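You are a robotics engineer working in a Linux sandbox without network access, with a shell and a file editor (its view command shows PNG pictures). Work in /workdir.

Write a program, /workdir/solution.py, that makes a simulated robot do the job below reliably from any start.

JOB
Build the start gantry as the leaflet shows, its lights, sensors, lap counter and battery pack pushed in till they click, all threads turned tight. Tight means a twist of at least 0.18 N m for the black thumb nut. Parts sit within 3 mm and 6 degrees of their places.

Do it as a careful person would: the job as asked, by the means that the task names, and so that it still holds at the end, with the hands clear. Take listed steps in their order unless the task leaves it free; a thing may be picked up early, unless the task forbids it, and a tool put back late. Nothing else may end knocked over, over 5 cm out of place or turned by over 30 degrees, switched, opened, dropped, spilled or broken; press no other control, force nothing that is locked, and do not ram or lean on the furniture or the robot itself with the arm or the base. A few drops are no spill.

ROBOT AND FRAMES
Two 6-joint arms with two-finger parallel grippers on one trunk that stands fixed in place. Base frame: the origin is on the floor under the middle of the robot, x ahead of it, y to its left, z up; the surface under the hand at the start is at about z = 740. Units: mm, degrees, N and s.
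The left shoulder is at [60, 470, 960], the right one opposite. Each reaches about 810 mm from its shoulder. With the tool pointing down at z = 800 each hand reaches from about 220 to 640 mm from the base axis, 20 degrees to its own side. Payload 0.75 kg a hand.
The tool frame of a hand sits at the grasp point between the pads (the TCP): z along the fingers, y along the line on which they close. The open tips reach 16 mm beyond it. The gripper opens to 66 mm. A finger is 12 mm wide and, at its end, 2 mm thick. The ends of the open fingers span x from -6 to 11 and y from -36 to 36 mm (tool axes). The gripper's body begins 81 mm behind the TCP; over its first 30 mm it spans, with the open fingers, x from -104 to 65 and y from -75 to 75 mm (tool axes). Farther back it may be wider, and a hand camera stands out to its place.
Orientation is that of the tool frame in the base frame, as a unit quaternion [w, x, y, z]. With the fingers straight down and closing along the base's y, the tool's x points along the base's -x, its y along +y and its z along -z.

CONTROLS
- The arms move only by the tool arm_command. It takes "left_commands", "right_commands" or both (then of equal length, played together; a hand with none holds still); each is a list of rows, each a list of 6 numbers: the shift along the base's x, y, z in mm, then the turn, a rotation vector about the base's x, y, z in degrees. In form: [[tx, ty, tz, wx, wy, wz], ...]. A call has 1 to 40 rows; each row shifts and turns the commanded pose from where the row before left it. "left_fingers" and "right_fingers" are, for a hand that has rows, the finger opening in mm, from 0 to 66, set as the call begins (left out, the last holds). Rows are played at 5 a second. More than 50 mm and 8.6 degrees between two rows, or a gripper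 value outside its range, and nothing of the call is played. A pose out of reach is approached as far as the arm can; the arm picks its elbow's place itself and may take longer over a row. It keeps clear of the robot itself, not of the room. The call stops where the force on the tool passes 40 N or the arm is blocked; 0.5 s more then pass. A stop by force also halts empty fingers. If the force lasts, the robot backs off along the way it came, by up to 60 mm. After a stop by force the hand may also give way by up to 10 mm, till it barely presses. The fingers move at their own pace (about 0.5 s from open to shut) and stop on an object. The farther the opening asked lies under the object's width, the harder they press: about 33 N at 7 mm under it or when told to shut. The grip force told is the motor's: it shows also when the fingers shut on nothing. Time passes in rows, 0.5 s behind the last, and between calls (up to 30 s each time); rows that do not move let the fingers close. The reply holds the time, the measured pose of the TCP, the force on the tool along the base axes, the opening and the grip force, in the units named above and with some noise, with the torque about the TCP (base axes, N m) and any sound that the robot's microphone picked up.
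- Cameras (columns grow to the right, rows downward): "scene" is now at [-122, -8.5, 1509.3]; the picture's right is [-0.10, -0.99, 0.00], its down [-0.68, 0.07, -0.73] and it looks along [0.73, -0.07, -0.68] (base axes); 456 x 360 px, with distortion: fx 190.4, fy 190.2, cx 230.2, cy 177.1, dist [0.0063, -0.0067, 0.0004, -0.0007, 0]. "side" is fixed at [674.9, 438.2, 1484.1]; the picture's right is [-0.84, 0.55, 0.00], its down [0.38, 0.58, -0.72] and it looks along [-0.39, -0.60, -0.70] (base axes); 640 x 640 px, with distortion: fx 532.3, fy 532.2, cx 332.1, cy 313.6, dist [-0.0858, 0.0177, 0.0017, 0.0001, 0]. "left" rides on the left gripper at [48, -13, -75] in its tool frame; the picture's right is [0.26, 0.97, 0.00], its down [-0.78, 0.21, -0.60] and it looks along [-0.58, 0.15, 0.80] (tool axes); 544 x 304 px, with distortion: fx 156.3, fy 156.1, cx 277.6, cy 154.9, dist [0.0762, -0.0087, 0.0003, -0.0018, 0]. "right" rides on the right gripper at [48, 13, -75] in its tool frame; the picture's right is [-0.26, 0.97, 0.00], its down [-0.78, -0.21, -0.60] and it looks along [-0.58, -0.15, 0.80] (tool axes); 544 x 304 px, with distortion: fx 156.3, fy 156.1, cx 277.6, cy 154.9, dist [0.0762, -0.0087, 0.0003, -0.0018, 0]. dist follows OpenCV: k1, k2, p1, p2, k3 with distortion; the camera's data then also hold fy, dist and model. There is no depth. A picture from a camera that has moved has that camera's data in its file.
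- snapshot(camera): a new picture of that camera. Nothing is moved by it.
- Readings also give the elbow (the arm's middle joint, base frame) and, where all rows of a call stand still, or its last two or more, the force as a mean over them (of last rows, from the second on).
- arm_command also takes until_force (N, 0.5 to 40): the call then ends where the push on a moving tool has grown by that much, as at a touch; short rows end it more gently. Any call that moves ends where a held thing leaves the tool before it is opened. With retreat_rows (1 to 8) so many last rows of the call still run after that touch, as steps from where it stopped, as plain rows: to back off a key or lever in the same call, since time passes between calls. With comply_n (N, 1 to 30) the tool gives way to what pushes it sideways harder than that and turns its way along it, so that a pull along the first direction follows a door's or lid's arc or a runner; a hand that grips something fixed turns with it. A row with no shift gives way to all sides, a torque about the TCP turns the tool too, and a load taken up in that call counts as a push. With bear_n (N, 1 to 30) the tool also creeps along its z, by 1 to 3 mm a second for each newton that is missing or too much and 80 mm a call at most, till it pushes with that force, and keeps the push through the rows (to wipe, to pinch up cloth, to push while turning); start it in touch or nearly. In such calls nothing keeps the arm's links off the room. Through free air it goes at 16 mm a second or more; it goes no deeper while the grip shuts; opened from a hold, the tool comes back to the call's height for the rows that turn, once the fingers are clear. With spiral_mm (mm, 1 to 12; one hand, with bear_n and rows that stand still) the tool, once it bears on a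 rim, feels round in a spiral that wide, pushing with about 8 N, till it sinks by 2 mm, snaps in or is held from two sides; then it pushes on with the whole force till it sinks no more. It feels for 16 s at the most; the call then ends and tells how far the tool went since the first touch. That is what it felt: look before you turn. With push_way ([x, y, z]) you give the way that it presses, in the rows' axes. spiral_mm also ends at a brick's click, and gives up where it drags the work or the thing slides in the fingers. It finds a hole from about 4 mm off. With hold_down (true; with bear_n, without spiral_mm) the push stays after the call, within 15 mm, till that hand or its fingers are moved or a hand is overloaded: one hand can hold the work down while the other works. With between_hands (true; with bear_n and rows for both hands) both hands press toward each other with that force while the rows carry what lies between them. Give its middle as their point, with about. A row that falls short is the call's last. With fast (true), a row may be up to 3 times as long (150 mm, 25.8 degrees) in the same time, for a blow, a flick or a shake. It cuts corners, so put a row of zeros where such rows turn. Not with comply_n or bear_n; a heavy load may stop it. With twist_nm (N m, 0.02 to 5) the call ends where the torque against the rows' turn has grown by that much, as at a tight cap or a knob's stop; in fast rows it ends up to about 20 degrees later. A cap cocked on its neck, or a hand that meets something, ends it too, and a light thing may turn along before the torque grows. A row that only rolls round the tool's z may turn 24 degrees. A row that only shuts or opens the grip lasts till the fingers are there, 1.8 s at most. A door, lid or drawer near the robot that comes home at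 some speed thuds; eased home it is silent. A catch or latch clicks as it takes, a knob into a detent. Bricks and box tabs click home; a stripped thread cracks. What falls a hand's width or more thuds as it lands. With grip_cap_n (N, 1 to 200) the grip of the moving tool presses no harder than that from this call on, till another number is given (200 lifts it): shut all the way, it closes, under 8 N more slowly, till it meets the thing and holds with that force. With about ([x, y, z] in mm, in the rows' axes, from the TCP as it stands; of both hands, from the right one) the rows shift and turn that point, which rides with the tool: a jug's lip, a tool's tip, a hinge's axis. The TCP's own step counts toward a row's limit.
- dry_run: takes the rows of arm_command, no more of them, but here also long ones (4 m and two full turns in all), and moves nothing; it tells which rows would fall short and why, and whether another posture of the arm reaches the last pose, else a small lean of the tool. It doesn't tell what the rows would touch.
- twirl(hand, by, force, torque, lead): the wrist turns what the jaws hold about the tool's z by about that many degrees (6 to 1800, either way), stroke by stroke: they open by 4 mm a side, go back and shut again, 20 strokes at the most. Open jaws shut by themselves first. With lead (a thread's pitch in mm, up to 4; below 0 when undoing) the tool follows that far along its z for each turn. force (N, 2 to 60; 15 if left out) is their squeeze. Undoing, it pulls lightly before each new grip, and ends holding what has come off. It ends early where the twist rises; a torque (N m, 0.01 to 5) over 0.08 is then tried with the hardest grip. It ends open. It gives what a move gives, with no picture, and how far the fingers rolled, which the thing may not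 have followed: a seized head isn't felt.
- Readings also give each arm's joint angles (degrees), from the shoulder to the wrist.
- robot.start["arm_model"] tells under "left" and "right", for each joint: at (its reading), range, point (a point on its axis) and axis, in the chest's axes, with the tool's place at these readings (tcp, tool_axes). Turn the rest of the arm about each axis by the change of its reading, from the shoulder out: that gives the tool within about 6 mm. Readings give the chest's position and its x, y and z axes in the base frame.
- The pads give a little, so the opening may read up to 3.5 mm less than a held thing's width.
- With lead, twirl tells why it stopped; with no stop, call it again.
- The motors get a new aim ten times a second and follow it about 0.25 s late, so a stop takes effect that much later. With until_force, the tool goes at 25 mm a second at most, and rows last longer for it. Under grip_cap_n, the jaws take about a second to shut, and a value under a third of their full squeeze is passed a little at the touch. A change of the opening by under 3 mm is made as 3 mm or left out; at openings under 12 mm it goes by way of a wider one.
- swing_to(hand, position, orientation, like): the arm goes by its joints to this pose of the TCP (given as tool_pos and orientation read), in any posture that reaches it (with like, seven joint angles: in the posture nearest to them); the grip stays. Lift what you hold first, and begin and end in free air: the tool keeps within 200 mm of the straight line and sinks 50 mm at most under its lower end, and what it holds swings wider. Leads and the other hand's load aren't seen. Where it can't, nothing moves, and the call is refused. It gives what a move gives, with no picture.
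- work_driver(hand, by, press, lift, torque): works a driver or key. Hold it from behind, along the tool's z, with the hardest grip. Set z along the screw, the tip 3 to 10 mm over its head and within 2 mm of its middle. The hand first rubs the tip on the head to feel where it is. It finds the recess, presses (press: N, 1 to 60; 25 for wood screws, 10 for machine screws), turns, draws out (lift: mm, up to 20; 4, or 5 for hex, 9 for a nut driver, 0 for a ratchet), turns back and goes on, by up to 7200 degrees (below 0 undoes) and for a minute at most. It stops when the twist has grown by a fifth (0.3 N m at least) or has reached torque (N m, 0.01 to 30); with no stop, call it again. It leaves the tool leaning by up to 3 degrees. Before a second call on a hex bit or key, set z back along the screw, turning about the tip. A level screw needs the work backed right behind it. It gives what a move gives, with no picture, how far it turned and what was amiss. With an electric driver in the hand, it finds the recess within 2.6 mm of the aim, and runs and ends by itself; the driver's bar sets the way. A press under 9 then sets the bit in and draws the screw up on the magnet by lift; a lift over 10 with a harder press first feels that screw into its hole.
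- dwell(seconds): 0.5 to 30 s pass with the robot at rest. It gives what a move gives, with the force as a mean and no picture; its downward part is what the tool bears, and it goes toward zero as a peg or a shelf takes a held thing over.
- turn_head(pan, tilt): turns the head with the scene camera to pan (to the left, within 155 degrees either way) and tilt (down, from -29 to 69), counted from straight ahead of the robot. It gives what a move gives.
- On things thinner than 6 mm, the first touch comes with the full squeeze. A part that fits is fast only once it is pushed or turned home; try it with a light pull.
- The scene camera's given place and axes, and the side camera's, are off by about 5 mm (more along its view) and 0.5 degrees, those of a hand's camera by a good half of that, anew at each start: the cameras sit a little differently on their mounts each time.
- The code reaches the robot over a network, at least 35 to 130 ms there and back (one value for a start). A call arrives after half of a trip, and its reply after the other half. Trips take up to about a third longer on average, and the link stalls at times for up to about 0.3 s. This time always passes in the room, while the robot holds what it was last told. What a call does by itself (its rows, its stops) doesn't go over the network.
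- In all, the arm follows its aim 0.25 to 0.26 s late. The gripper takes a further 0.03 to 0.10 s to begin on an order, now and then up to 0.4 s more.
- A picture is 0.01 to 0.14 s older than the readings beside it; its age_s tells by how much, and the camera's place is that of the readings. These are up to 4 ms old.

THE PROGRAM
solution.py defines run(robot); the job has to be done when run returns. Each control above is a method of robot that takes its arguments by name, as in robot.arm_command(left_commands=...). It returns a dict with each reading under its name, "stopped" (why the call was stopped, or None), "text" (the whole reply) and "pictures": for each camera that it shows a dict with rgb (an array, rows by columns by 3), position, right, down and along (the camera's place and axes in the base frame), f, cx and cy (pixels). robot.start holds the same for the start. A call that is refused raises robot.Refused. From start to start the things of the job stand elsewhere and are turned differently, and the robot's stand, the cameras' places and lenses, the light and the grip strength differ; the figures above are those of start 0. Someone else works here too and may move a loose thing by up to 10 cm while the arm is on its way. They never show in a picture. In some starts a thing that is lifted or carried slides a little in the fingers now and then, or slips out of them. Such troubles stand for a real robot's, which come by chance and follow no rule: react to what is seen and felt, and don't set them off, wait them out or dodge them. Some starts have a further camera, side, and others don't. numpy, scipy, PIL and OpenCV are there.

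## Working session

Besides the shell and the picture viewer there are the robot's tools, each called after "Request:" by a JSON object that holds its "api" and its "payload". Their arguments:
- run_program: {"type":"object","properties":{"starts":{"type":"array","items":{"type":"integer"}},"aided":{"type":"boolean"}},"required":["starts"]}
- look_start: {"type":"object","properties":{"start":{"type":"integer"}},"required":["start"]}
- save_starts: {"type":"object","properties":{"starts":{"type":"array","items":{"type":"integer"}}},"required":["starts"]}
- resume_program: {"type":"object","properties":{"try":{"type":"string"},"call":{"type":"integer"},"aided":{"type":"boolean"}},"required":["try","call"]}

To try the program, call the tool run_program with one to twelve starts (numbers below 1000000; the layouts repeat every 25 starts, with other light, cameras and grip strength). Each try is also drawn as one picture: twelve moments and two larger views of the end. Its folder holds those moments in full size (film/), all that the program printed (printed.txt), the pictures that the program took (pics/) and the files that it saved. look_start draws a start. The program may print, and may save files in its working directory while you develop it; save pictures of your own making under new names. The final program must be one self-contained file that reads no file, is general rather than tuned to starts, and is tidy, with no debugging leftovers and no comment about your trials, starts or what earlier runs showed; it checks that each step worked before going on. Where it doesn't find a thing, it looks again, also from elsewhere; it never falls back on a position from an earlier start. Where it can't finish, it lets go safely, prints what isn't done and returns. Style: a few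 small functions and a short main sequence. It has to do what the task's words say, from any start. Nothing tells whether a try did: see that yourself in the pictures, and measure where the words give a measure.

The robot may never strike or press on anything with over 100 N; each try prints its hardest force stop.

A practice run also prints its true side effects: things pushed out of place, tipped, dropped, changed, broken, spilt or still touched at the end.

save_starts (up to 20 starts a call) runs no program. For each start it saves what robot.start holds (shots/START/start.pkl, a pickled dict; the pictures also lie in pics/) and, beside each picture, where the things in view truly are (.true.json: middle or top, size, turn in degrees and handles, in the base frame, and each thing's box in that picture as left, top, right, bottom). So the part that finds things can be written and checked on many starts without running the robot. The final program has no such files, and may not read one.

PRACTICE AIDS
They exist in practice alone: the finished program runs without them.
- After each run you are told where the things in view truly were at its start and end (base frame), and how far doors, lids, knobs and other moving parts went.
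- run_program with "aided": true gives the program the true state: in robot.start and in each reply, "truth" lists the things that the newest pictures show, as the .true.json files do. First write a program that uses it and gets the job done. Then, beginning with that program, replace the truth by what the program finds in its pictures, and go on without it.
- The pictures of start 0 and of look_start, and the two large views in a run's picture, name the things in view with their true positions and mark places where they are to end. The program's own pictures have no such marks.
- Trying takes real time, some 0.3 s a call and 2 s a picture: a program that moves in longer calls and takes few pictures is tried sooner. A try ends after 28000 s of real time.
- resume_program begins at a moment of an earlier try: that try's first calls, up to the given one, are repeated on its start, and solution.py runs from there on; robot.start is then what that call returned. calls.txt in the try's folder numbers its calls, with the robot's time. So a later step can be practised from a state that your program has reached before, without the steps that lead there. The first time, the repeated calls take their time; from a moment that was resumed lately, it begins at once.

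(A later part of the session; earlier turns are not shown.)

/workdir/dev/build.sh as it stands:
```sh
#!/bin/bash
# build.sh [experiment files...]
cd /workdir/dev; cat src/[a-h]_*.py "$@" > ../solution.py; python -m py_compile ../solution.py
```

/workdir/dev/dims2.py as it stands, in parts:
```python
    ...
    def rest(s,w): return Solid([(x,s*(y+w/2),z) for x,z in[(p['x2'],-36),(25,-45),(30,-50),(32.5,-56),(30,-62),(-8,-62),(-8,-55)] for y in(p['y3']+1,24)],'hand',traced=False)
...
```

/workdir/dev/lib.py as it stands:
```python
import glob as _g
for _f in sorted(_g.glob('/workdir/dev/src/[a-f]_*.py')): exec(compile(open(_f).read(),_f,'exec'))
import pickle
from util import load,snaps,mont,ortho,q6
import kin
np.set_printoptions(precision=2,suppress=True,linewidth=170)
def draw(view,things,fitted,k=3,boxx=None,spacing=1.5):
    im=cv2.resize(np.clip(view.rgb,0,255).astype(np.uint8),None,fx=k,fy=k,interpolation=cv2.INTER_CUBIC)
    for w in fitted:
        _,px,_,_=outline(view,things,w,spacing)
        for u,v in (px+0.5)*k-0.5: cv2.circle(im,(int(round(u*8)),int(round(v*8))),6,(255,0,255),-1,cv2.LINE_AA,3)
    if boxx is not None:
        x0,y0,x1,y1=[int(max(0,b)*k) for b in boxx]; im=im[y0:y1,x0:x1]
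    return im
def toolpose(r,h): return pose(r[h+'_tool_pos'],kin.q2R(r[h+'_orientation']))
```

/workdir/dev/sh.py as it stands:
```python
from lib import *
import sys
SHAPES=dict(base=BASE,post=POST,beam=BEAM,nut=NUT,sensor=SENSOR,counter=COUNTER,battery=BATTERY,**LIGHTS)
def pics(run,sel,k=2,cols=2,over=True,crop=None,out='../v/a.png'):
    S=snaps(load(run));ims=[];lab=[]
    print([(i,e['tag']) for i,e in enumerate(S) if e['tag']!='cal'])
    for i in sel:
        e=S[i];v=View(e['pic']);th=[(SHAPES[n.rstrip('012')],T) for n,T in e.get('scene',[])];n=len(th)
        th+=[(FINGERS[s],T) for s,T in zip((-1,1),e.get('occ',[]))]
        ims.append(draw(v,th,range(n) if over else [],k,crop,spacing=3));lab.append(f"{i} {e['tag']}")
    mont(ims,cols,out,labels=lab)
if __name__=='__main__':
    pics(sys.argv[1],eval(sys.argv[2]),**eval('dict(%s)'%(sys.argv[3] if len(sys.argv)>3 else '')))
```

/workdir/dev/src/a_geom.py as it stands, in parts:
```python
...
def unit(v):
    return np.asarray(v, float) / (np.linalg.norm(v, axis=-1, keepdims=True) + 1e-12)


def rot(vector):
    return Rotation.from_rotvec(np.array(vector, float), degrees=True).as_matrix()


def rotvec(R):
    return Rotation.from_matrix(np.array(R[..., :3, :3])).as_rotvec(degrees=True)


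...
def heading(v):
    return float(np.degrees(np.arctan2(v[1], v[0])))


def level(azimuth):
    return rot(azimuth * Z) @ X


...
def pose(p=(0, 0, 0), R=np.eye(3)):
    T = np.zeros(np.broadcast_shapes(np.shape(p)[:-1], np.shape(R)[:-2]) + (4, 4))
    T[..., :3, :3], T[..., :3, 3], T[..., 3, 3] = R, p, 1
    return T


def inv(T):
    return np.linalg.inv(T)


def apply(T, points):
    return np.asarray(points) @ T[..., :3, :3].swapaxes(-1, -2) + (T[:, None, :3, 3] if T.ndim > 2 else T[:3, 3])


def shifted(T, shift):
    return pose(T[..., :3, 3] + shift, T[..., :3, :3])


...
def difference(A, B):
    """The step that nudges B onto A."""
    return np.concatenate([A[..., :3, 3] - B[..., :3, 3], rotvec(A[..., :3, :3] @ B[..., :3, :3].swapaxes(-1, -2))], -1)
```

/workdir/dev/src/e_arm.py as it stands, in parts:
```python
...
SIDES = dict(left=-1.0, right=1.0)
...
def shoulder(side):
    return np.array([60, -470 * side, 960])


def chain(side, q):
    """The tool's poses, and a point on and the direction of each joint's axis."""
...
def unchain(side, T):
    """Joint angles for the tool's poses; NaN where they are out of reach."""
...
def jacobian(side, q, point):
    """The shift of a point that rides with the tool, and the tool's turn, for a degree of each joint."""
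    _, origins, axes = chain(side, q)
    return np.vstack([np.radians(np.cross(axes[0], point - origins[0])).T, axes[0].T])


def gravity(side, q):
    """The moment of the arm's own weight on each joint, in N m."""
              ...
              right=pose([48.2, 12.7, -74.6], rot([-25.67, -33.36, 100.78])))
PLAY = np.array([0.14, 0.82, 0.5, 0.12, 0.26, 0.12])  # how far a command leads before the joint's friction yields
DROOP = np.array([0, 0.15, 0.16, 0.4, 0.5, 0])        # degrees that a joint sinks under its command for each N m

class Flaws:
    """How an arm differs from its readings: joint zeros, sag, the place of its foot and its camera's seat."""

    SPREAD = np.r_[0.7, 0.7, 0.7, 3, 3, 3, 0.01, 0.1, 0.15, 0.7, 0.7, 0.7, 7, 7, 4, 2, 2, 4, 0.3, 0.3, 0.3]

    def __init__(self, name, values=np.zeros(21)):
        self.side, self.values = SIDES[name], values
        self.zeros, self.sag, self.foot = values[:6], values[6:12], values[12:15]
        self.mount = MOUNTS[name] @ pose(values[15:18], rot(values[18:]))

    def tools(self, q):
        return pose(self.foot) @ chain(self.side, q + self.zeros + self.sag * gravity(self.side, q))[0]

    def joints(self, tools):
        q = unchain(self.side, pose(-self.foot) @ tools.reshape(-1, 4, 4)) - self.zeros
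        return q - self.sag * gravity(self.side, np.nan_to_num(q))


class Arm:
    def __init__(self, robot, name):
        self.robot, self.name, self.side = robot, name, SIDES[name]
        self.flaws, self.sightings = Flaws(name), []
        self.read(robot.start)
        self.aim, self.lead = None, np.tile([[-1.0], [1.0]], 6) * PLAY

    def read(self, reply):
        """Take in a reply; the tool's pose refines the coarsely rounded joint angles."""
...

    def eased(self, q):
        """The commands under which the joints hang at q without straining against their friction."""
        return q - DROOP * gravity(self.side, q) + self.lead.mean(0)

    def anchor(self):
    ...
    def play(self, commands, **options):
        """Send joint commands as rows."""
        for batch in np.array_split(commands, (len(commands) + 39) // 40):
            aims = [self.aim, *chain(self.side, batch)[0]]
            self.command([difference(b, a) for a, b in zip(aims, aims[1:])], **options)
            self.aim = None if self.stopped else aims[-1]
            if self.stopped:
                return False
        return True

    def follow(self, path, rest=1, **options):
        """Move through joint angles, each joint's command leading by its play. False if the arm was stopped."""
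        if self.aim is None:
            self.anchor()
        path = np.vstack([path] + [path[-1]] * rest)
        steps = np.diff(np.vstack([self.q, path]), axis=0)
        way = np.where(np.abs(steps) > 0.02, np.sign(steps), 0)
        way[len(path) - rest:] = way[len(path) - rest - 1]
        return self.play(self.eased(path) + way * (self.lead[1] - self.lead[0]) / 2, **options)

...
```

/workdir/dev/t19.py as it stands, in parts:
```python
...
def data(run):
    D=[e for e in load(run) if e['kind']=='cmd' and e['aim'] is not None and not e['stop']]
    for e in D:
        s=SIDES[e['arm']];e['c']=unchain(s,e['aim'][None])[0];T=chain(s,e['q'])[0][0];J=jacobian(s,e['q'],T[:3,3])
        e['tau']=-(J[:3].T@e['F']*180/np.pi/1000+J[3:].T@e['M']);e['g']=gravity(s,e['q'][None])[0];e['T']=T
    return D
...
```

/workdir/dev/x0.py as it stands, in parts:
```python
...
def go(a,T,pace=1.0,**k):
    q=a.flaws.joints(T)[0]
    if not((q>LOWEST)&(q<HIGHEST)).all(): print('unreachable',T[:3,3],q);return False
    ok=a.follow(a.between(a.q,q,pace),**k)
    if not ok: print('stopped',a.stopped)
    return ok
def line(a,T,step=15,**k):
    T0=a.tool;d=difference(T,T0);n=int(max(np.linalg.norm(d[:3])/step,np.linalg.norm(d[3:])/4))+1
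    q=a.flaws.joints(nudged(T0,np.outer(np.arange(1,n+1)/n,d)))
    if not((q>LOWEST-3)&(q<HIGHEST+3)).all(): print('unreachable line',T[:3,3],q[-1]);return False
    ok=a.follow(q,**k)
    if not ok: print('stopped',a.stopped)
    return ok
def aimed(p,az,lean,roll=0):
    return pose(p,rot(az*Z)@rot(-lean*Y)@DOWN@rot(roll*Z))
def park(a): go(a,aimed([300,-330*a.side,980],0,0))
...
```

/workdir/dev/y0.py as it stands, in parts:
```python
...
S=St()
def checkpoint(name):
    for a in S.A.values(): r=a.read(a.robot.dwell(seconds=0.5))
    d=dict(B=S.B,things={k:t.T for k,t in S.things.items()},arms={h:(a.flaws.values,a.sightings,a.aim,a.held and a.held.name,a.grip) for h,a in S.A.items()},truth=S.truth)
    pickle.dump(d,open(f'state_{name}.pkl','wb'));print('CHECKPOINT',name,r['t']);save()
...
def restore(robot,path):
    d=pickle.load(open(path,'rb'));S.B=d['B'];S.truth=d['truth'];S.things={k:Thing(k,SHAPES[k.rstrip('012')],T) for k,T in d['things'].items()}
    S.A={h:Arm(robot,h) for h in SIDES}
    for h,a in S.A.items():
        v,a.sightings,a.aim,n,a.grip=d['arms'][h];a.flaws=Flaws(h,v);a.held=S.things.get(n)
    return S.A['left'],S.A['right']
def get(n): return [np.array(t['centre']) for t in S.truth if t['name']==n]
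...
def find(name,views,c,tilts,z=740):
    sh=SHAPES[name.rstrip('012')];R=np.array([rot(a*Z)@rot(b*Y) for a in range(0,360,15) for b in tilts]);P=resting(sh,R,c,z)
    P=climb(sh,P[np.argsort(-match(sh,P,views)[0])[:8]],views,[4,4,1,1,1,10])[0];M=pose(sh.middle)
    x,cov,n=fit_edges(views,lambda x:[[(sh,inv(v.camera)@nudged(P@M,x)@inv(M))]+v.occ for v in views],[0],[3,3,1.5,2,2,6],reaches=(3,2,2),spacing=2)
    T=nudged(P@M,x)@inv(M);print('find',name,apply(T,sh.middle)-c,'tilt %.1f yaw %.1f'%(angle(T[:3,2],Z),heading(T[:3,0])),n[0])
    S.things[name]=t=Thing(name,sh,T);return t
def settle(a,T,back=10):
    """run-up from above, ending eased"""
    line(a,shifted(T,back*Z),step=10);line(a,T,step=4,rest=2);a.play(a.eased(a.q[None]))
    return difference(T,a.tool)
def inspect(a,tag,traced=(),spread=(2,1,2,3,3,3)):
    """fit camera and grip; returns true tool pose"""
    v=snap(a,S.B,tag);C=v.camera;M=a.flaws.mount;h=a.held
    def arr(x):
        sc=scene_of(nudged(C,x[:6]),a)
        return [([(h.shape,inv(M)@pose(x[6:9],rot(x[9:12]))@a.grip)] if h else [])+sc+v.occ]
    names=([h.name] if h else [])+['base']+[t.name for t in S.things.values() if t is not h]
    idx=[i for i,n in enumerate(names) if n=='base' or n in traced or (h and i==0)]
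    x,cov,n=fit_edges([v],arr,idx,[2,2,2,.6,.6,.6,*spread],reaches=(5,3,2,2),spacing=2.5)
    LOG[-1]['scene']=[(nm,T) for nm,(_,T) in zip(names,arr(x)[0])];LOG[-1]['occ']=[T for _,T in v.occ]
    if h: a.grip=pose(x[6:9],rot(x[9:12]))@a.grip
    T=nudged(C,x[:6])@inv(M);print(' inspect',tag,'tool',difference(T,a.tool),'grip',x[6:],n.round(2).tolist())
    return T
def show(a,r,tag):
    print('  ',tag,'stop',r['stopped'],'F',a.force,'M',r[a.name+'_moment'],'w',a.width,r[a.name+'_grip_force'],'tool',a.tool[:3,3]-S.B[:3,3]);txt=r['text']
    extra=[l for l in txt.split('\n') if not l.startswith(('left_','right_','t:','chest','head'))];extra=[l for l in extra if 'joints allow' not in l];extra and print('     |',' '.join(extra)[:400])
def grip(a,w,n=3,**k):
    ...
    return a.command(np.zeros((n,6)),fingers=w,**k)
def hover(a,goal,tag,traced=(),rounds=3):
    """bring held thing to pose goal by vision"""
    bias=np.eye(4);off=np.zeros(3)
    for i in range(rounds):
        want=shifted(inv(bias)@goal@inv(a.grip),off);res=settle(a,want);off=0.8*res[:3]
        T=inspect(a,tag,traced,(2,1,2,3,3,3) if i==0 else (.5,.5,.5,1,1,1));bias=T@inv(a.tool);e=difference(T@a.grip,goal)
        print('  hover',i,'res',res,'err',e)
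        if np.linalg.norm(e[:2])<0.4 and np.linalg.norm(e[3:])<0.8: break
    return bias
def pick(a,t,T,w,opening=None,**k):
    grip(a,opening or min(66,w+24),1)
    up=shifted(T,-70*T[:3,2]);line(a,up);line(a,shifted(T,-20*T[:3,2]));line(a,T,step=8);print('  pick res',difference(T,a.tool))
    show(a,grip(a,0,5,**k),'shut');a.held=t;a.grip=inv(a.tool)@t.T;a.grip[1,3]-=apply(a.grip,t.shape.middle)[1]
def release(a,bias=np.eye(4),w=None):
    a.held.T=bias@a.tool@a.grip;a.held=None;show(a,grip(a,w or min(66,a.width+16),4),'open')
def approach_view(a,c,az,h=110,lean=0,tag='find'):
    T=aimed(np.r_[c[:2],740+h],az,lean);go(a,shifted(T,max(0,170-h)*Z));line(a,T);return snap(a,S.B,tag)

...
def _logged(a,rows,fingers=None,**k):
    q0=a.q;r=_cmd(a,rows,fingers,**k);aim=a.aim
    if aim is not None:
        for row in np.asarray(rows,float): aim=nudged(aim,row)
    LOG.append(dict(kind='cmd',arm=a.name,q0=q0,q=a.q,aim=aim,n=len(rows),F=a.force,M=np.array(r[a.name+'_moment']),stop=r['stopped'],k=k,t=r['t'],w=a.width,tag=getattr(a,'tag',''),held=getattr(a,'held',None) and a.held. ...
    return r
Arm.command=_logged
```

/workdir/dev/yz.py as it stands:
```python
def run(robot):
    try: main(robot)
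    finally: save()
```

View /workdir/v/a.png

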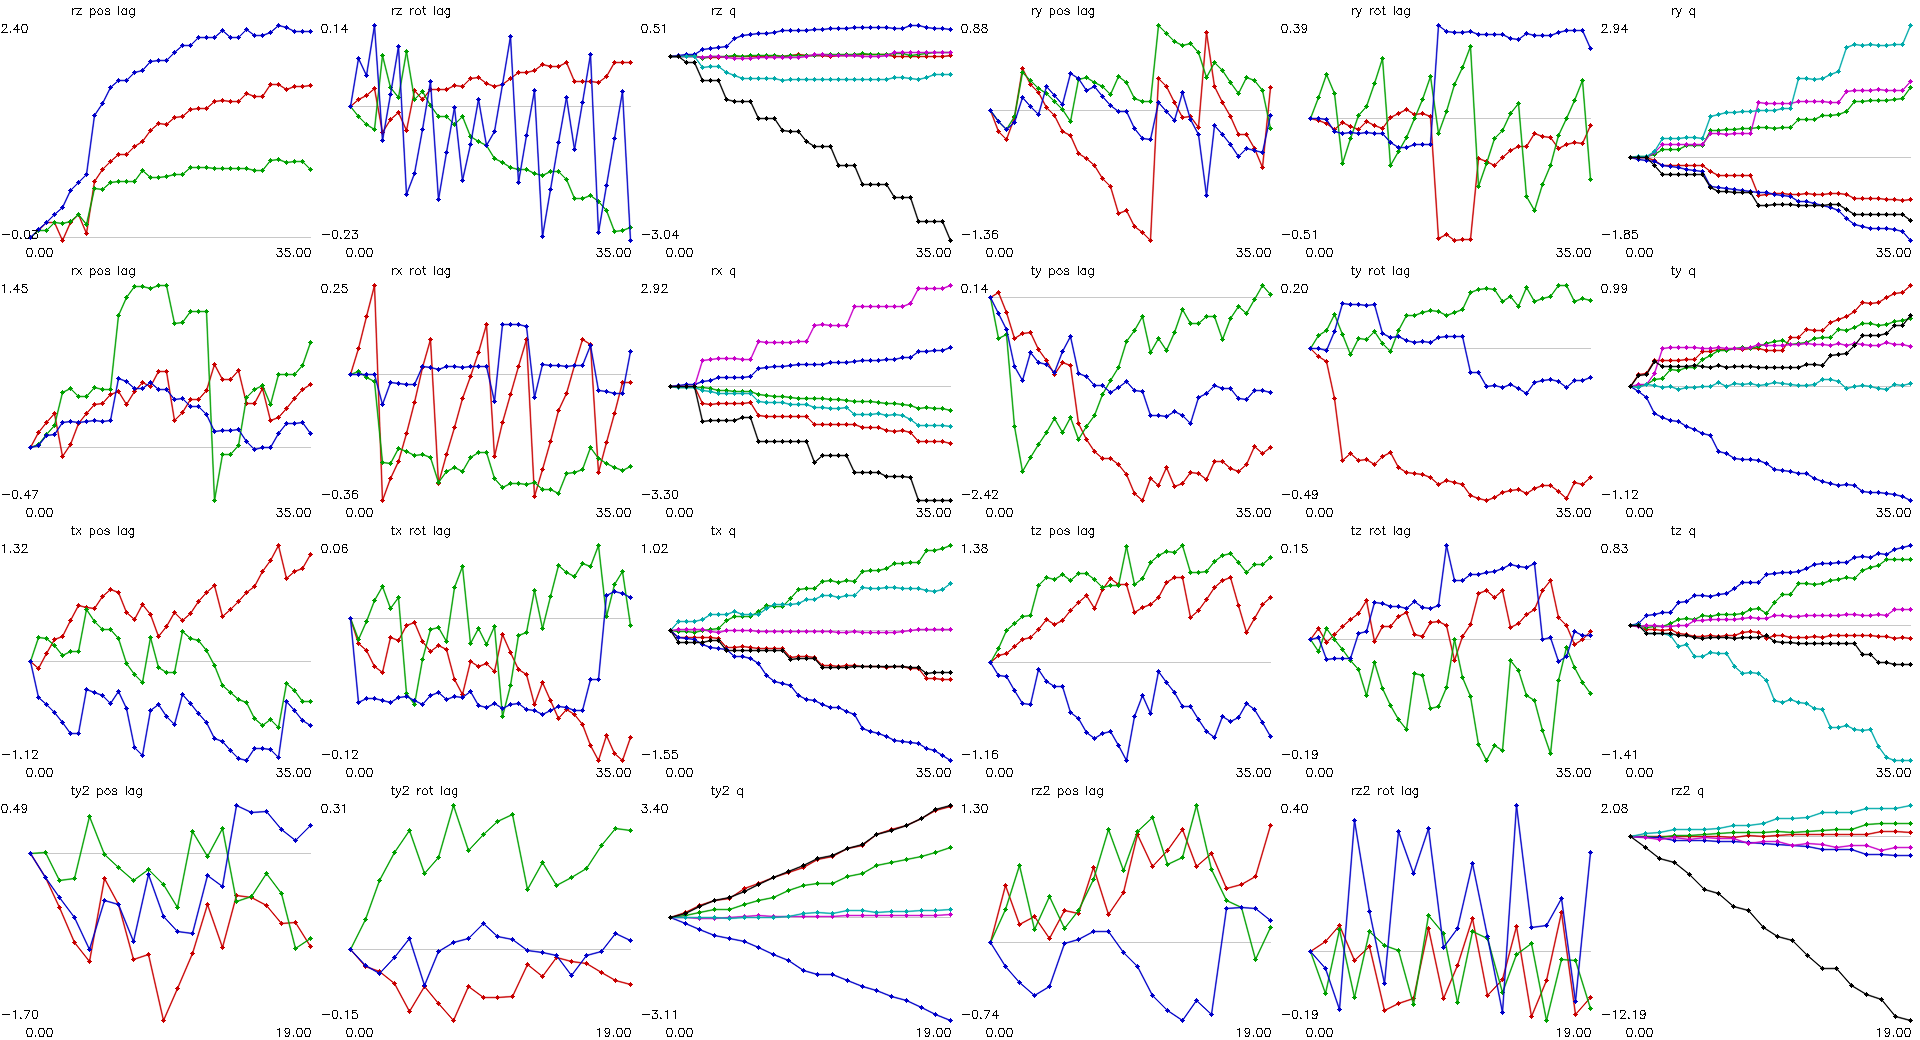

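```bash
cd /workdir/dev; cat > t23.py <<'E'
from t19 import *
def svd(R): u,s,v=np.linalg.svd(R);return u@v
def gs(R,a,b):
    u=unit(R[:,a]);v=unit(R[:,b]-u*(u@R[:,b]));M=np.zeros((3,3));M[:,a]=u;M[:,b]=v;c=3-a-b;M[:,c]=np.cross(M[:,(c+1)%3],M[:,(c+2)%3]);return M
V={'none':lambda R:R,'svd':lambda R:svd(R.round(2)),'zy':lambda R:gs(R.round(2),2,1),'zx':lambda R:gs(R.round(2),2,0),'yz':lambda R:gs(R.round(2),1,2),'xz':lambda R:gs(R.round(2),0,2),
 'quat':lambda R:Rotation.from_quat(Rotation.from_matrix(R).as_quat().round(2)).as_matrix(),'quat.005':lambda R:Rotation.from_quat((2*Rotation.from_matrix(R).as_quat()).round(2)).as_matrix(),
 'rv':lambda R:Rotation.from_rotvec(Rotation.from_matrix(R).as_rotvec().round(2)).as_matrix(),'m2q':lambda R:Rotation.from_matrix(R.round(2)).as_matrix()}
for run in('013_start1','011_start18','012_start1'):
  D=data(run)
  for n,f in V.items():
    out=[]
    for t in sorted({e['tag'] for e in D}):
        if t[:2] not in('rz','rx','ry','st'): continue
        E=[e for e in D if e['tag']==t];d=np.array([rotvec(f(e['aim'][:3,:3])@e['T'][:3,:3].T)@e['T'][:3,:3] for e in E])
        if t[:2]=='st':
            d=np.array([unchain(SIDES[e['arm']],pose(e['aim'][:3,3],f(e['aim'][:3,:3]))[None])[0]-e['q'] for e in E])[:,3:]
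        out.append('%s %s'%(t,d.std(0)))
    print(run[:3],n.ljust(8),' '.join(out))
E
python t23.py
```

```text
013 none     rx [0.16 0.08 0.07] ry [0.15 0.19 0.21] rz [0.04 0.08 0.09] rz2 [0.14 0.08 0.17]
013 svd      rx [0.19 0.13 0.07] ry [0.16 0.2  0.28] rz [0.04 0.08 0.18] rz2 [0.16 0.1  0.2 ]
013 zy       rx [0.22 0.13 0.08] ry [0.17 0.23 0.24] rz [0.04 0.08 0.18] rz2 [0.23 0.16 0.22]
013 zx       rx [0.22 0.13 0.07] ry [0.17 0.23 0.33] rz [0.04 0.08 0.18] rz2 [0.23 0.16 0.25]
013 yz       rx [0.22 0.13 0.08] ry [0.2  0.23 0.24] rz [0.04 0.08 0.18] rz2 [0.13 0.16 0.22]
013 xz       rx [0.22 0.19 0.07] ry [0.17 0.23 0.33] rz [0.04 0.08 0.18] rz2 [0.23 0.09 0.25]
013 quat     rx [0.33 0.4  0.07] ry [0.43 0.43 0.21] rz [0.04 0.08 0.36] rz2 [0.14 0.34 0.38]
013 quat.005 rx [0.22 0.21 0.08] ry [0.18 0.19 0.21] rz [0.04 0.08 0.18] rz2 [0.24 0.14 0.22]
013 rv       rx [0.17 0.17 0.17] ry [0.19 0.2  0.25] rz [0.06 0.18 0.12] rz2 [0.21 0.17 0.17]
013 m2q      rx [0.19 0.13 0.07] ry [0.16 0.2  0.28] rz [0.04 0.08 0.18] rz2 [0.16 0.1  0.2 ]
011 none     step0 [0.2  0.27 0.3 ] step1 [0.13 0.32 0.15] step2 [0.22 0.22 0.27]
011 svd      step0 [0.24 0.3  0.42] step1 [0.17 0.42 0.2 ] step2 [0.33 0.26 0.37]
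011 zy       step0 [0.28 0.31 0.47] step1 [0.19 0.45 0.2 ] step2 [0.35 0.29 0.38]
011 zx       step0 [0.28 0.31 0.47] step1 [0.19 0.45 0.21] step2 [0.35 0.29 0.41]
011 yz       step0 [0.28 0.31 0.45] step1 [0.23 0.45 0.2 ] step2 [0.36 0.28 0.38]
011 xz       step0 [0.27 0.31 0.46] step1 [0.19 0.49 0.21] step2 [0.36 0.28 0.43]
011 quat     step0 [0.44 0.48 0.59] step1 [0.38 0.75 0.34] step2 [0.6  0.45 0.68]
011 quat.005 step0 [0.26 0.32 0.43] step1 [0.18 0.44 0.24] step2 [0.33 0.24 0.35]
011 rv       step0 [0.26 0.32 0.36] step1 [0.15 0.43 0.16] step2 [0.3  0.32 0.27]
011 m2q      step0 [0.24 0.3  0.42] step1 [0.17 0.42 0.2 ] step2 [0.33 0.26 0.37]
012 none     step0 [0.09 0.13 0.2 ] step1 [0.11 0.21 0.12] step2 [0.13 0.12 0.18] step3 [0.15 0.14 0.21] step4 [0.11 0.15 0.21] step5 [0.13 0.13 0.2 ]
012 svd      step0 [0.17 0.18 0.3 ] step1 [0.17 0.31 0.17] step2 [0.23 0.22 0.26] step3 [0.32 0.26 0.35] step4 [0.22 0.2  0.31] step5 [0.2  0.17 0.34]
012 zy       step0 [0.23 0.22 0.34] step1 [0.18 0.41 0.18] step2 [0.27 0.24 0.27] step3 [0.34 0.28 0.39] step4 [0.22 0.22 0.31] step5 [0.25 0.21 0.39]
012 zx       step0 [0.23 0.22 0.35] step1 [0.18 0.41 0.21] step2 [0.27 0.24 0.27] step3 [0.34 0.28 0.41] step4 [0.22 0.22 0.34] step5 [0.25 0.21 0.37]
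012 yz       step0 [0.2  0.22 0.35] step1 [0.23 0.41 0.17] step2 [0.3  0.27 0.33] step3 [0.34 0.29 0.39] step4 [0.22 0.22 0.31] step5 [0.23 0.23 0.37]
012 xz       step0 [0.23 0.23 0.34] step1 [0.18 0.37 0.21] step2 [0.27 0.25 0.3 ] step3 [0.34 0.29 0.39] step4 [0.23 0.21 0.32] step5 [0.26 0.15 0.39]
012 quat     step0 [0.38 0.36 0.67] step1 [0.31 0.64 0.3 ] step2 [0.44 0.34 0.61] step3 [0.52 0.47 0.64] step4 [0.37 0.33 0.5 ] step5 [0.48 0.37 0.65]
012 quat.005 step0 [0.19 0.22 0.38] step1 [0.21 0.37 0.2 ] step2 [0.28 0.24 0.3 ] step3 [0.27 0.29 0.4 ] step4 [0.22 0.22 0.32] step5 [0.22 0.22 0.32]
012 rv       step0 [0.14 0.22 0.23] step1 [0.15 0.34 0.17] step2 [0.25 0.24 0.32] step3 [0.28 0.25 0.3 ] step4 [0.17 0.22 0.29] step5 [0.24 0.19 0.36]
012 m2q      step0 [0.17 0.18 0.3 ] step1 [0.17 0.31 0.17] step2 [0.23 0.22 0.26] step3 [0.32 0.26 0.35] step4 [0.22 0.2  0.31] step5 [0.2  0.17 0.34]
```

```bash
cd /workdir/dev; cat > t24.py <<'E'
from t19 import *
D=sum([data(r) for r in('012_start1','012_start26','011_start18','011_start43')],[])
D=[e for e in D if e['tag'][:4] in('step','ramp')]
def parts(side,q):
    tool,o,ax=chain(side,q);L=[((o[:,0]+o[:,2])/2,2),((o[:,2]+o[:,3])/2,3),(tool[:,:3]@[-10,0,-130,1],6),(tool[:,:3]@[-110,0,-130,1],6)]
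    G=np.array([(ax*np.cross(m[:,None]-o,-0.0078*Z)).sum(2)[0]*(np.arange(6)<b) for m,b in L]);G[3]-=G[2];return G
for e in D: e['G']=parts(SIDES[e['arm']],e['q'])
for j in range(6):
    E=[e for e in D if abs(e['q'][j]-e['q0'][j])>(0.25 if e['tag'][0]=='s' else 0.04) and e['tag'][0]=='s' and e['n']==4 and e['t']>0]
    E=[e for e in E if len(e['text'])]
    w=np.array([np.sign(e['q'][j]-e['q0'][j]) for e in E]);g=np.array([e['g'][j] for e in E]);G=np.array([e['G'][:,j] for e in E]);b=np.array([e['c'][j]-e['q'][j] for e in E]);g1=np.array([e['g'][1] for e in E])
    for name,A in(('g,w,w|g|',np.c_[-g,w,w*np.abs(g if j else g1)]),('+const',np.c_[-g,w,w*np.abs(g if j else g1),1+0*g]),('links',np.c_[-G,w,w*np.abs(g)])):
        x=np.linalg.lstsq(A,b,rcond=1e-3)[0];print(j,len(E),name,np.round(x,3).tolist(),'rms %.3f'%np.sqrt(np.mean((A@x-b)**2)))
E
python t24.py; python sh.py 009_start18 "[12,13]" "k=3,crop=(130,0,420,230)"
```

```text
0 445 g,w,w|g| [0.0, 0.099, 0.001] rms 0.110
0 445 +const [0.0, 0.1, 0.001, -0.005] rms 0.110
0 445 links [0.0, 0.0, 0.0, 0.0, 0.105, 0.0] rms 0.110
1 359 g,w,w|g| [0.157, 0.18, 0.08] rms 0.163
1 359 +const [0.155, 0.18, 0.08, -0.012] rms 0.163
1 359 links [1.355, -0.986, 0.656, 0.289, 0.171, 0.081] rms 0.145
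2 437 g,w,w|g| [0.118, 0.597, -0.099] rms 0.240
2 437 +const [-0.022, 0.564, -0.088, -0.44] rms 0.228
2 437 links [0.0, 1.231, -0.319, -0.332, 0.561, -0.088] rms 0.235
3 495 g,w,w|g| [0.999, 0.079, -0.128] rms 0.158
3 495 +const [0.942, 0.079, -0.12, -0.027] rms 0.156
3 495 links [0.0, -0.0, 0.932, 0.088, 0.08, -0.131] rms 0.158
4 427 g,w,w|g| [0.44, 0.072, 0.167] rms 0.190
4 427 +const [0.49, 0.07, 0.17, -0.035] rms 0.187
4 427 links [0.0, 0.0, 0.398, 0.042, 0.071, 0.169] rms 0.189
5 495 g,w,w|g| [54.173, 0.019, -11.038] rms 0.364
5 495 +const [5.979, 0.003, -1.191, 0.271] rms 0.253
5 495 links [0.0, -0.0, 0.523, 5.226, 0.006, -0.077] rms 0.365
[(12, 'find'), (13, 'find'), (14, 'post'), (15, 'post'), (16, 'post'), (17, 'in'), (18, 'after'), (19, 'find'), (20, 'find'), (21, 'post'), (22, 'post'), (23, 'post'), (24, 'in'), (25, 'after'), (26, 'find'), (27, 'find'), (28, 'beam'), (29, 'beam'), (30, 'beam'), (31, 'beam low')]
```

View /workdir/v/a.png

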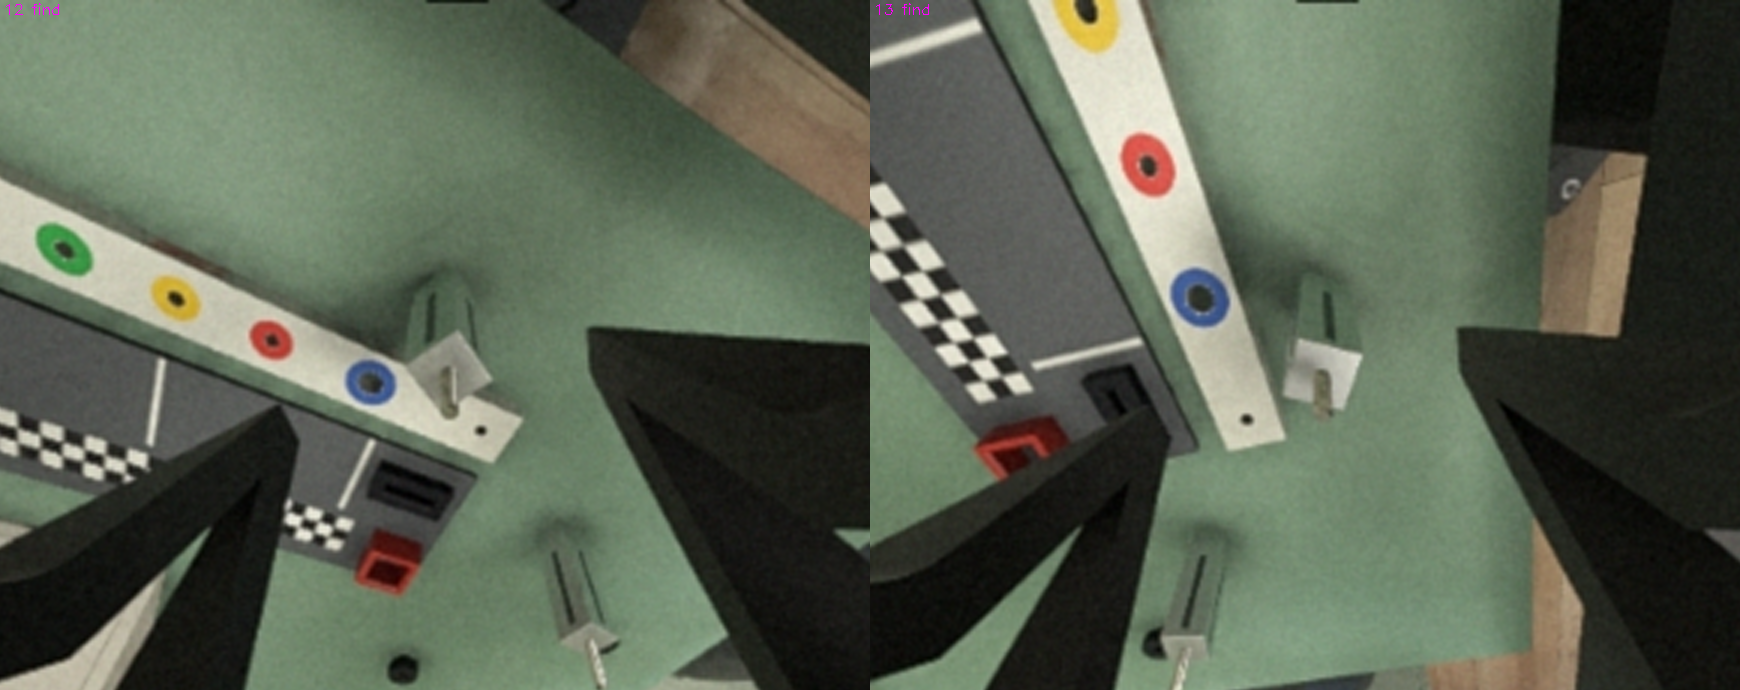

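```bash
cd /workdir/dev; python - <<'E'
s=open('src/e_arm.py').read()
a=s.index('PLAY = np.array');b=s.index('class Flaws')
s=s[:a]+'''DROOP = np.array([0.3, 0.157, 0.118, 1.0, 0.44, 1.0])  # degrees that a joint sinks under its command for each N m
PLAY = np.array([0.1, 0.18, 0.2, 0.05, 0.07, 0.05])    # degrees that a command leads before the joint's friction yields
GRIND = np.array([0, 0.08, 0.05, 0, 0.17, 0])          # and more of them for each N m


'''+s[b:]
s=s.replace("        self.aim, self.lead = None, np.tile([[-1.0], [1.0]], 6) * PLAY\n","        self.aim = None\n")
s=s.replace('''    def eased(self, q):
        """The commands under which the joints hang at q without straining against their friction."""
        return q - DROOP * gravity(self.side, q) + self.lead.mean(0)
''','''    def eased(self, q, way=0):
        """The commands that bring the joints to q as they move that way, or let them hang there at rest."""
        moments = gravity(self.side, q)
        return q - DROOP * moments + way * (PLAY + GRIND * np.abs(moments))
''')
s=s.replace("self.play(self.eased(path) + way * (self.lead[1] - self.lead[0]) / 2, **options)","self.play(self.eased(path, way), **options)")
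open('src/e_arm.py','w').write(s)
s=open('y0.py').read()
a=s.index('def settle');b=s.index('def inspect')
s=s[:a]+'''def settle(a,T,trim=0,back=12):
    """run-up from above"""
    q=a.flaws.joints(shifted(T,np.outer([1,1,.7,.4,.2,0],back*Z)));way=np.sign(q[-1]-q[0])*(np.abs(q[-1]-q[0])>0.05)
    a.follow(a.flaws.joints(shifted(T,np.outer([.7,1.3],back*Z))))
    a.way=way;a.play(a.eased(np.vstack([q,q[-1]]),way)+trim)
    return q[-1]-a.q
def sink(a,T,dz,trim,force=0,n=None,**k):
    """continue down from T by dz, pushing with force at the held part"""
    n=n or int(abs(dz)/2.5)+1
    q=a.flaws.joints(shifted(T,np.outer(np.r_[np.arange(1,n+1)/n,1],-dz*Z)));p=apply(T@a.grip,a.held.shape.middle) if a.held else T[:3,3]
    tau=np.degrees(jacobian(a.side,q[-1],p-dz*Z)[:3].T@(-force*Z))/1000
    a.play(a.eased(q,a.way)+trim+DROOP*tau,**k)
'''+s[b:]
a=s.index('def hover');b=s.index('def pick')
s=s[:a]+'''def hover(a,goal,tag,traced=(),rounds=4):
    """bring held thing to pose goal by vision"""
    bias=np.eye(4);trim=np.zeros(6)
    for i in range(rounds):
        want=inv(bias)@goal@inv(a.grip);res=settle(a,want,trim);e0=difference(a.tool,want)
        T=inspect(a,tag,traced,(2,1,2,3,3,3) if i==0 else (.5,.5,.5,1,1,1));bias=T@inv(a.tool);e=difference(T@a.grip,goal)
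        print('  hover',i,'res',res,e0[:3],'err',e)
        if np.linalg.norm(e[:2])<0.5 and abs(e[2])<1.2 and np.linalg.norm(e[3:])<1 or i==rounds-1: break
        trim=trim+res*(1 if i==0 else 0.7)
    return bias,want,trim
'''+s[b:]
s=s.replace("    return r\nArm.command","    for l in r['text'].split('\\n'):\n        if not l.startswith(('left','right','t:','chest','head')) and l.strip(): print('      ||',l[:200])\n    return r\nArm.command")
s=s.replace("extra and print('     |',' '.join(extra)[:400])","extra and print('     |',' '.join(extra)[:400]);print(txt) if tag=='twirl' else 0")
open('y0.py','w').write(s)
E
cat > y3.py <<'E'
def main(robot):
    l,r=restore(robot,'/workdir/runs/009_start43/state_beam.pkl');r.aim=None
    release(r);S.things['beam'].T=S.B@pose([25,0,86]);line(r,shifted(r.tool,60*Z));inspect(r,'beam after',['beam','post0']);park(r)
    a=l;c=sorted(get('black thumb nut'),key=lambda c:c[0])[0];az=heading(c-shoulder(a.side))
    vs=[approach_view(a,c-10*level(az+d),az+d,70) for d in(-25,25)]
    t=find('nut0',vs,c,[0]);t.T=pose([*t.T[:2,3],740],rot(az*Z));T=aimed(t.T[:3,3]+18.5*Z,az,0);T=shifted(T,-4.5*T[:3,0])
    go(a,shifted(T,90*Z));pick(a,t,T,26);line(a,shifted(T,150*Z))
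    goal=S.B@pose([25,150,116]);goal=goal@pose(R=rot(heading(goal[:3,3]-shoulder(a.side))*Z))
    go(a,shifted(goal@inv(a.grip),25*Z))
    bias,want,trim=hover(a,goal,'nut',['beam','post1']);checkpoint('nut_hover')
    for dz,f in((3,0),(5,0),(6,2),(6,5)):
        sink(a,shifted(want,-(dz-2)*Z),2,trim,f);print('  sink',dz,f,'F',a.force,difference(bias@a.tool@a.grip,goal))
    T=inspect(a,'nut on',['beam']);print('  part',difference(T@a.grip,goal));checkpoint('nut_on')
    for i in range(4):
        rr=a.read(robot.twirl(hand=a.name,by=1500,lead=1.0,force=15,torque=0.25));a.aim=None;show(a,rr,'twirl')
        T=inspect(a,'twirled',['beam'],(2,1,4,3,3,3));print('  part',difference(T@a.grip,goal))
        if rr['stopped']: break
    checkpoint('nut')
E
./build.sh x0.py y0.py y3.py yz.py; tail -3 ../runs/009_start43/calls.txt
```

```text
167 276.2 s snapshot
168 277.7 s dwell
169 278.8 s dwell
```

Request:
{"api": "resume_program", "payload": {"try": "009_start43", "call": 169, "aided": true}}

```text
start 43: the program ran to its end; ended at 396 s after 53 calls; force stops 0; side effects: gantry nut is still touched; picture: runs/014_start43/film.png
truly, at the start (base frame, mm): gantry beam middle [343.0, -59.0, 748.0], turned -90.0 degrees; gantry post middle [295.0, 47.0, 793.0], turned -119.0 degrees; gantry post middle [401.0, 182.0, 793.0], turned -103.0 degrees; black thumb nut middle [584.0, 148.0, 747.0], turned -108.0 degrees; black thumb nut middle [475.0, 268.0, 747.0], turned 168.0 degrees; lane sensor middle [249.0, -452.0, 750.0], turned -110.0 degrees; lane sensor middle [455.0, -441.0, 750.0], turned 107.0 degrees; red start light middle [281.0, -326.0, 752.0], turned 175.0 degrees; yellow start light middle [402.0, -481.0, 752.0], turned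 -94.0 degrees; green start light middle [373.0, -429.0, 752.0], turned -119.0 degrees; lap counter middle [481.0, -333.0, 751.0], turned -49.0 degrees; battery pack middle [267.0, -202.0, 749.0], turned 129.0 degrees; start line base middle [435.0, -65.0, 753.0], turned -90.0 degrees; leaflet middle [629.0, -255.0, 873.0], turned -90.0 degrees
truly, at the end (base frame, mm): gantry beam middle [460.0, -66.0, 834.0], turned -90.0 degrees; gantry post middle [460.0, -215.0, 799.0], turned 180.0 degrees; gantry post middle [460.0, 85.0, 799.0], turned -92.0 degrees; black thumb nut middle [584.0, 148.0, 747.0], turned -108.0 degrees; black thumb nut middle [460.0, 85.0, 855.0], turned -52.0 degrees; lane sensor middle [249.0, -452.0, 750.0], turned -110.0 degrees; lane sensor middle [455.0, -441.0, 750.0], turned 107.0 degrees; red start light middle [281.0, -326.0, 752.0], turned 175.0 degrees; yellow start light middle [402.0, -481.0, 752.0], turned -94.0 degrees; green start light middle [373.0, -429.0, 752.0], turned -119.0 degrees; lap counter middle [481.0, -333.0, 751.0], turned -49.0 degrees; battery pack middle [267.0, -202.0, 749.0], turned 129.0 degrees; start line base middle [435.0, -65.0, 753.0], turned -90.0 degrees; leaflet middle [629.0, -255.0, 873.0], turned -90.0 degrees
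truly, parts that move: pedal bin lid turns from 0 (shut) to 94 (open) degrees: -0 at the start, -0 to -0 on the way, -0 at the end
rip [-0.05  0.07  0.1   0.01 -0.02 -0.01] [[42.0, 0.98], [352.0, 0.78], [9.0, 0.22], [36.0, 0.86]]
  hover 1 res [ 0.05  0.17 -0.24  0.14  0.12  0.15] [0.39 0.94 0.43] err [ 0.62  1.12 -0.37 -0.02 -0.02 -0.11]
 inspect nut tool [ 1.11  0.   -0.34 -0.    0.57 -0.02] grip [-0.09  0.03  0.14  0.07 -0.1  -0.03] [[45.0, 0.93], [354.0, 0.75], [9.0, 0.33], [36.0, 0.86]]
  hover 2 res [ 0.14  0.11 -0.37 -0.1   0.45  0.25] [ 0.82  0.59 -0.82] err [ 0.59  0.6  -1.15 -0.25 -0.08 -0.08]
 inspect nut tool [ 1.02  0.12 -0.58  0.06  0.6   0.01] grip [-0.03  0.01  0.06  0.08 -0.06 -0.01] [[43.0, 0.95], [354.0, 0.77], [11.0, 0.55], [35.0, 0.86]]
  hover 3 res [ 0.05  0.01  0.05  0.12 -0.1  -0.37] [0.57 0.76 0.36] err [ 0.38  0.88 -0.31  0.11 -0.    0.44]
CHECKPOINT nut_hover 338.8
  sink 3 0 F [ 1.7 -1.5  2.7] [ 0.56  0.5  -2.72  0.09 -0.01  0.43]
  sink 5 0 F [ 3.4 -1.8  2.7] [-0.1   1.04 -5.68  0.2   0.06  0.37]
  sink 6 2 F [-5.2  5.   5.7] [ 0.12  0.47 -6.66 -0.05  0.06  0.54]
  sink 6 5 F [ 6.9 -5.6 10.9] [ 0.67  0.04 -6.76 -0.19 -0.13  0.53]
 inspect nut on tool [ 1.29 -0.28 -0.3   0.12  0.77 -0.06] grip [-0.01  0.03  0.06  0.22 -0.01 -0.07] [[42.0, 0.86], [361.0, 0.77], [39.0, 0.77]]
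  part [ 0.79 -0.25 -7.32 -0.3   0.2   0.53]
CHECKPOINT nut_on 346.9
   twirl stop the arm has no room for the strokes F [ 1.6 -0.4  0.2] M [0.07, 0.0, 0.03] w 24.8 16.1 tool [ 26.12 149.23 123.37]
     | fingers rolled: 205.0 strokes: 6 stopped: the arm has no room for the strokes
t: 391.6
left_tool_pos: [462.0, 83.5, 863.2]
left_orientation: [-0.013, 0.989, -0.144, -0.003]
left_force: [1.6, -0.4, 0.2]
left_moment: [0.07, 0.0, 0.03]
left_grip_width: 24.8
left_grip_force: 16.1
left_joint angles: [44.2, 49.0, 0.0, 50.3, -1.0, 81.7, -152.3]
left_elbow: [250.0, 284.9, 1111.9]
right_tool_pos: [297.0, -333.0, 982.0]
right_orientation: [-0.031, 0.051, 0.998, 0.01]
right_force: [1.1, 0.3, -0.4]
right_moment: [0.01, 0.01, 0.04]
right_grip_width: 47.9
right_grip_force: 0.0
right_joint angles: [28.0, -12.4, 0.0, 118.8, 2.9, 76.1, 32.9]
right_elbow: [55.1, -473.0, 1266.1]
chest position: [-0.0, -0.1, 959.9]
chest axes: [[1.0, 0.0, 0.0], [0.0, 1.0, 0.0], [0.0, 0.0, 1.0]]
head pan, tilt: [-6.0, 47.8]
fingers rolled: 205.0
strokes: 6
stopped: the arm has no room for the strokes
 inspect twirled tool [-0.12  0.42 -1.64 -0.25  0.24  0.04] grip [-0.17  0.57  1.01 -0.38  0.15  0.38] [[47.0, 0.26], [417.0, 0.86], [157.0, 0.59]]
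  part [   4.44   -2.55  -14.42   -1.96    1.06 -152.83]
CHECKPOINT nut 395.7
```

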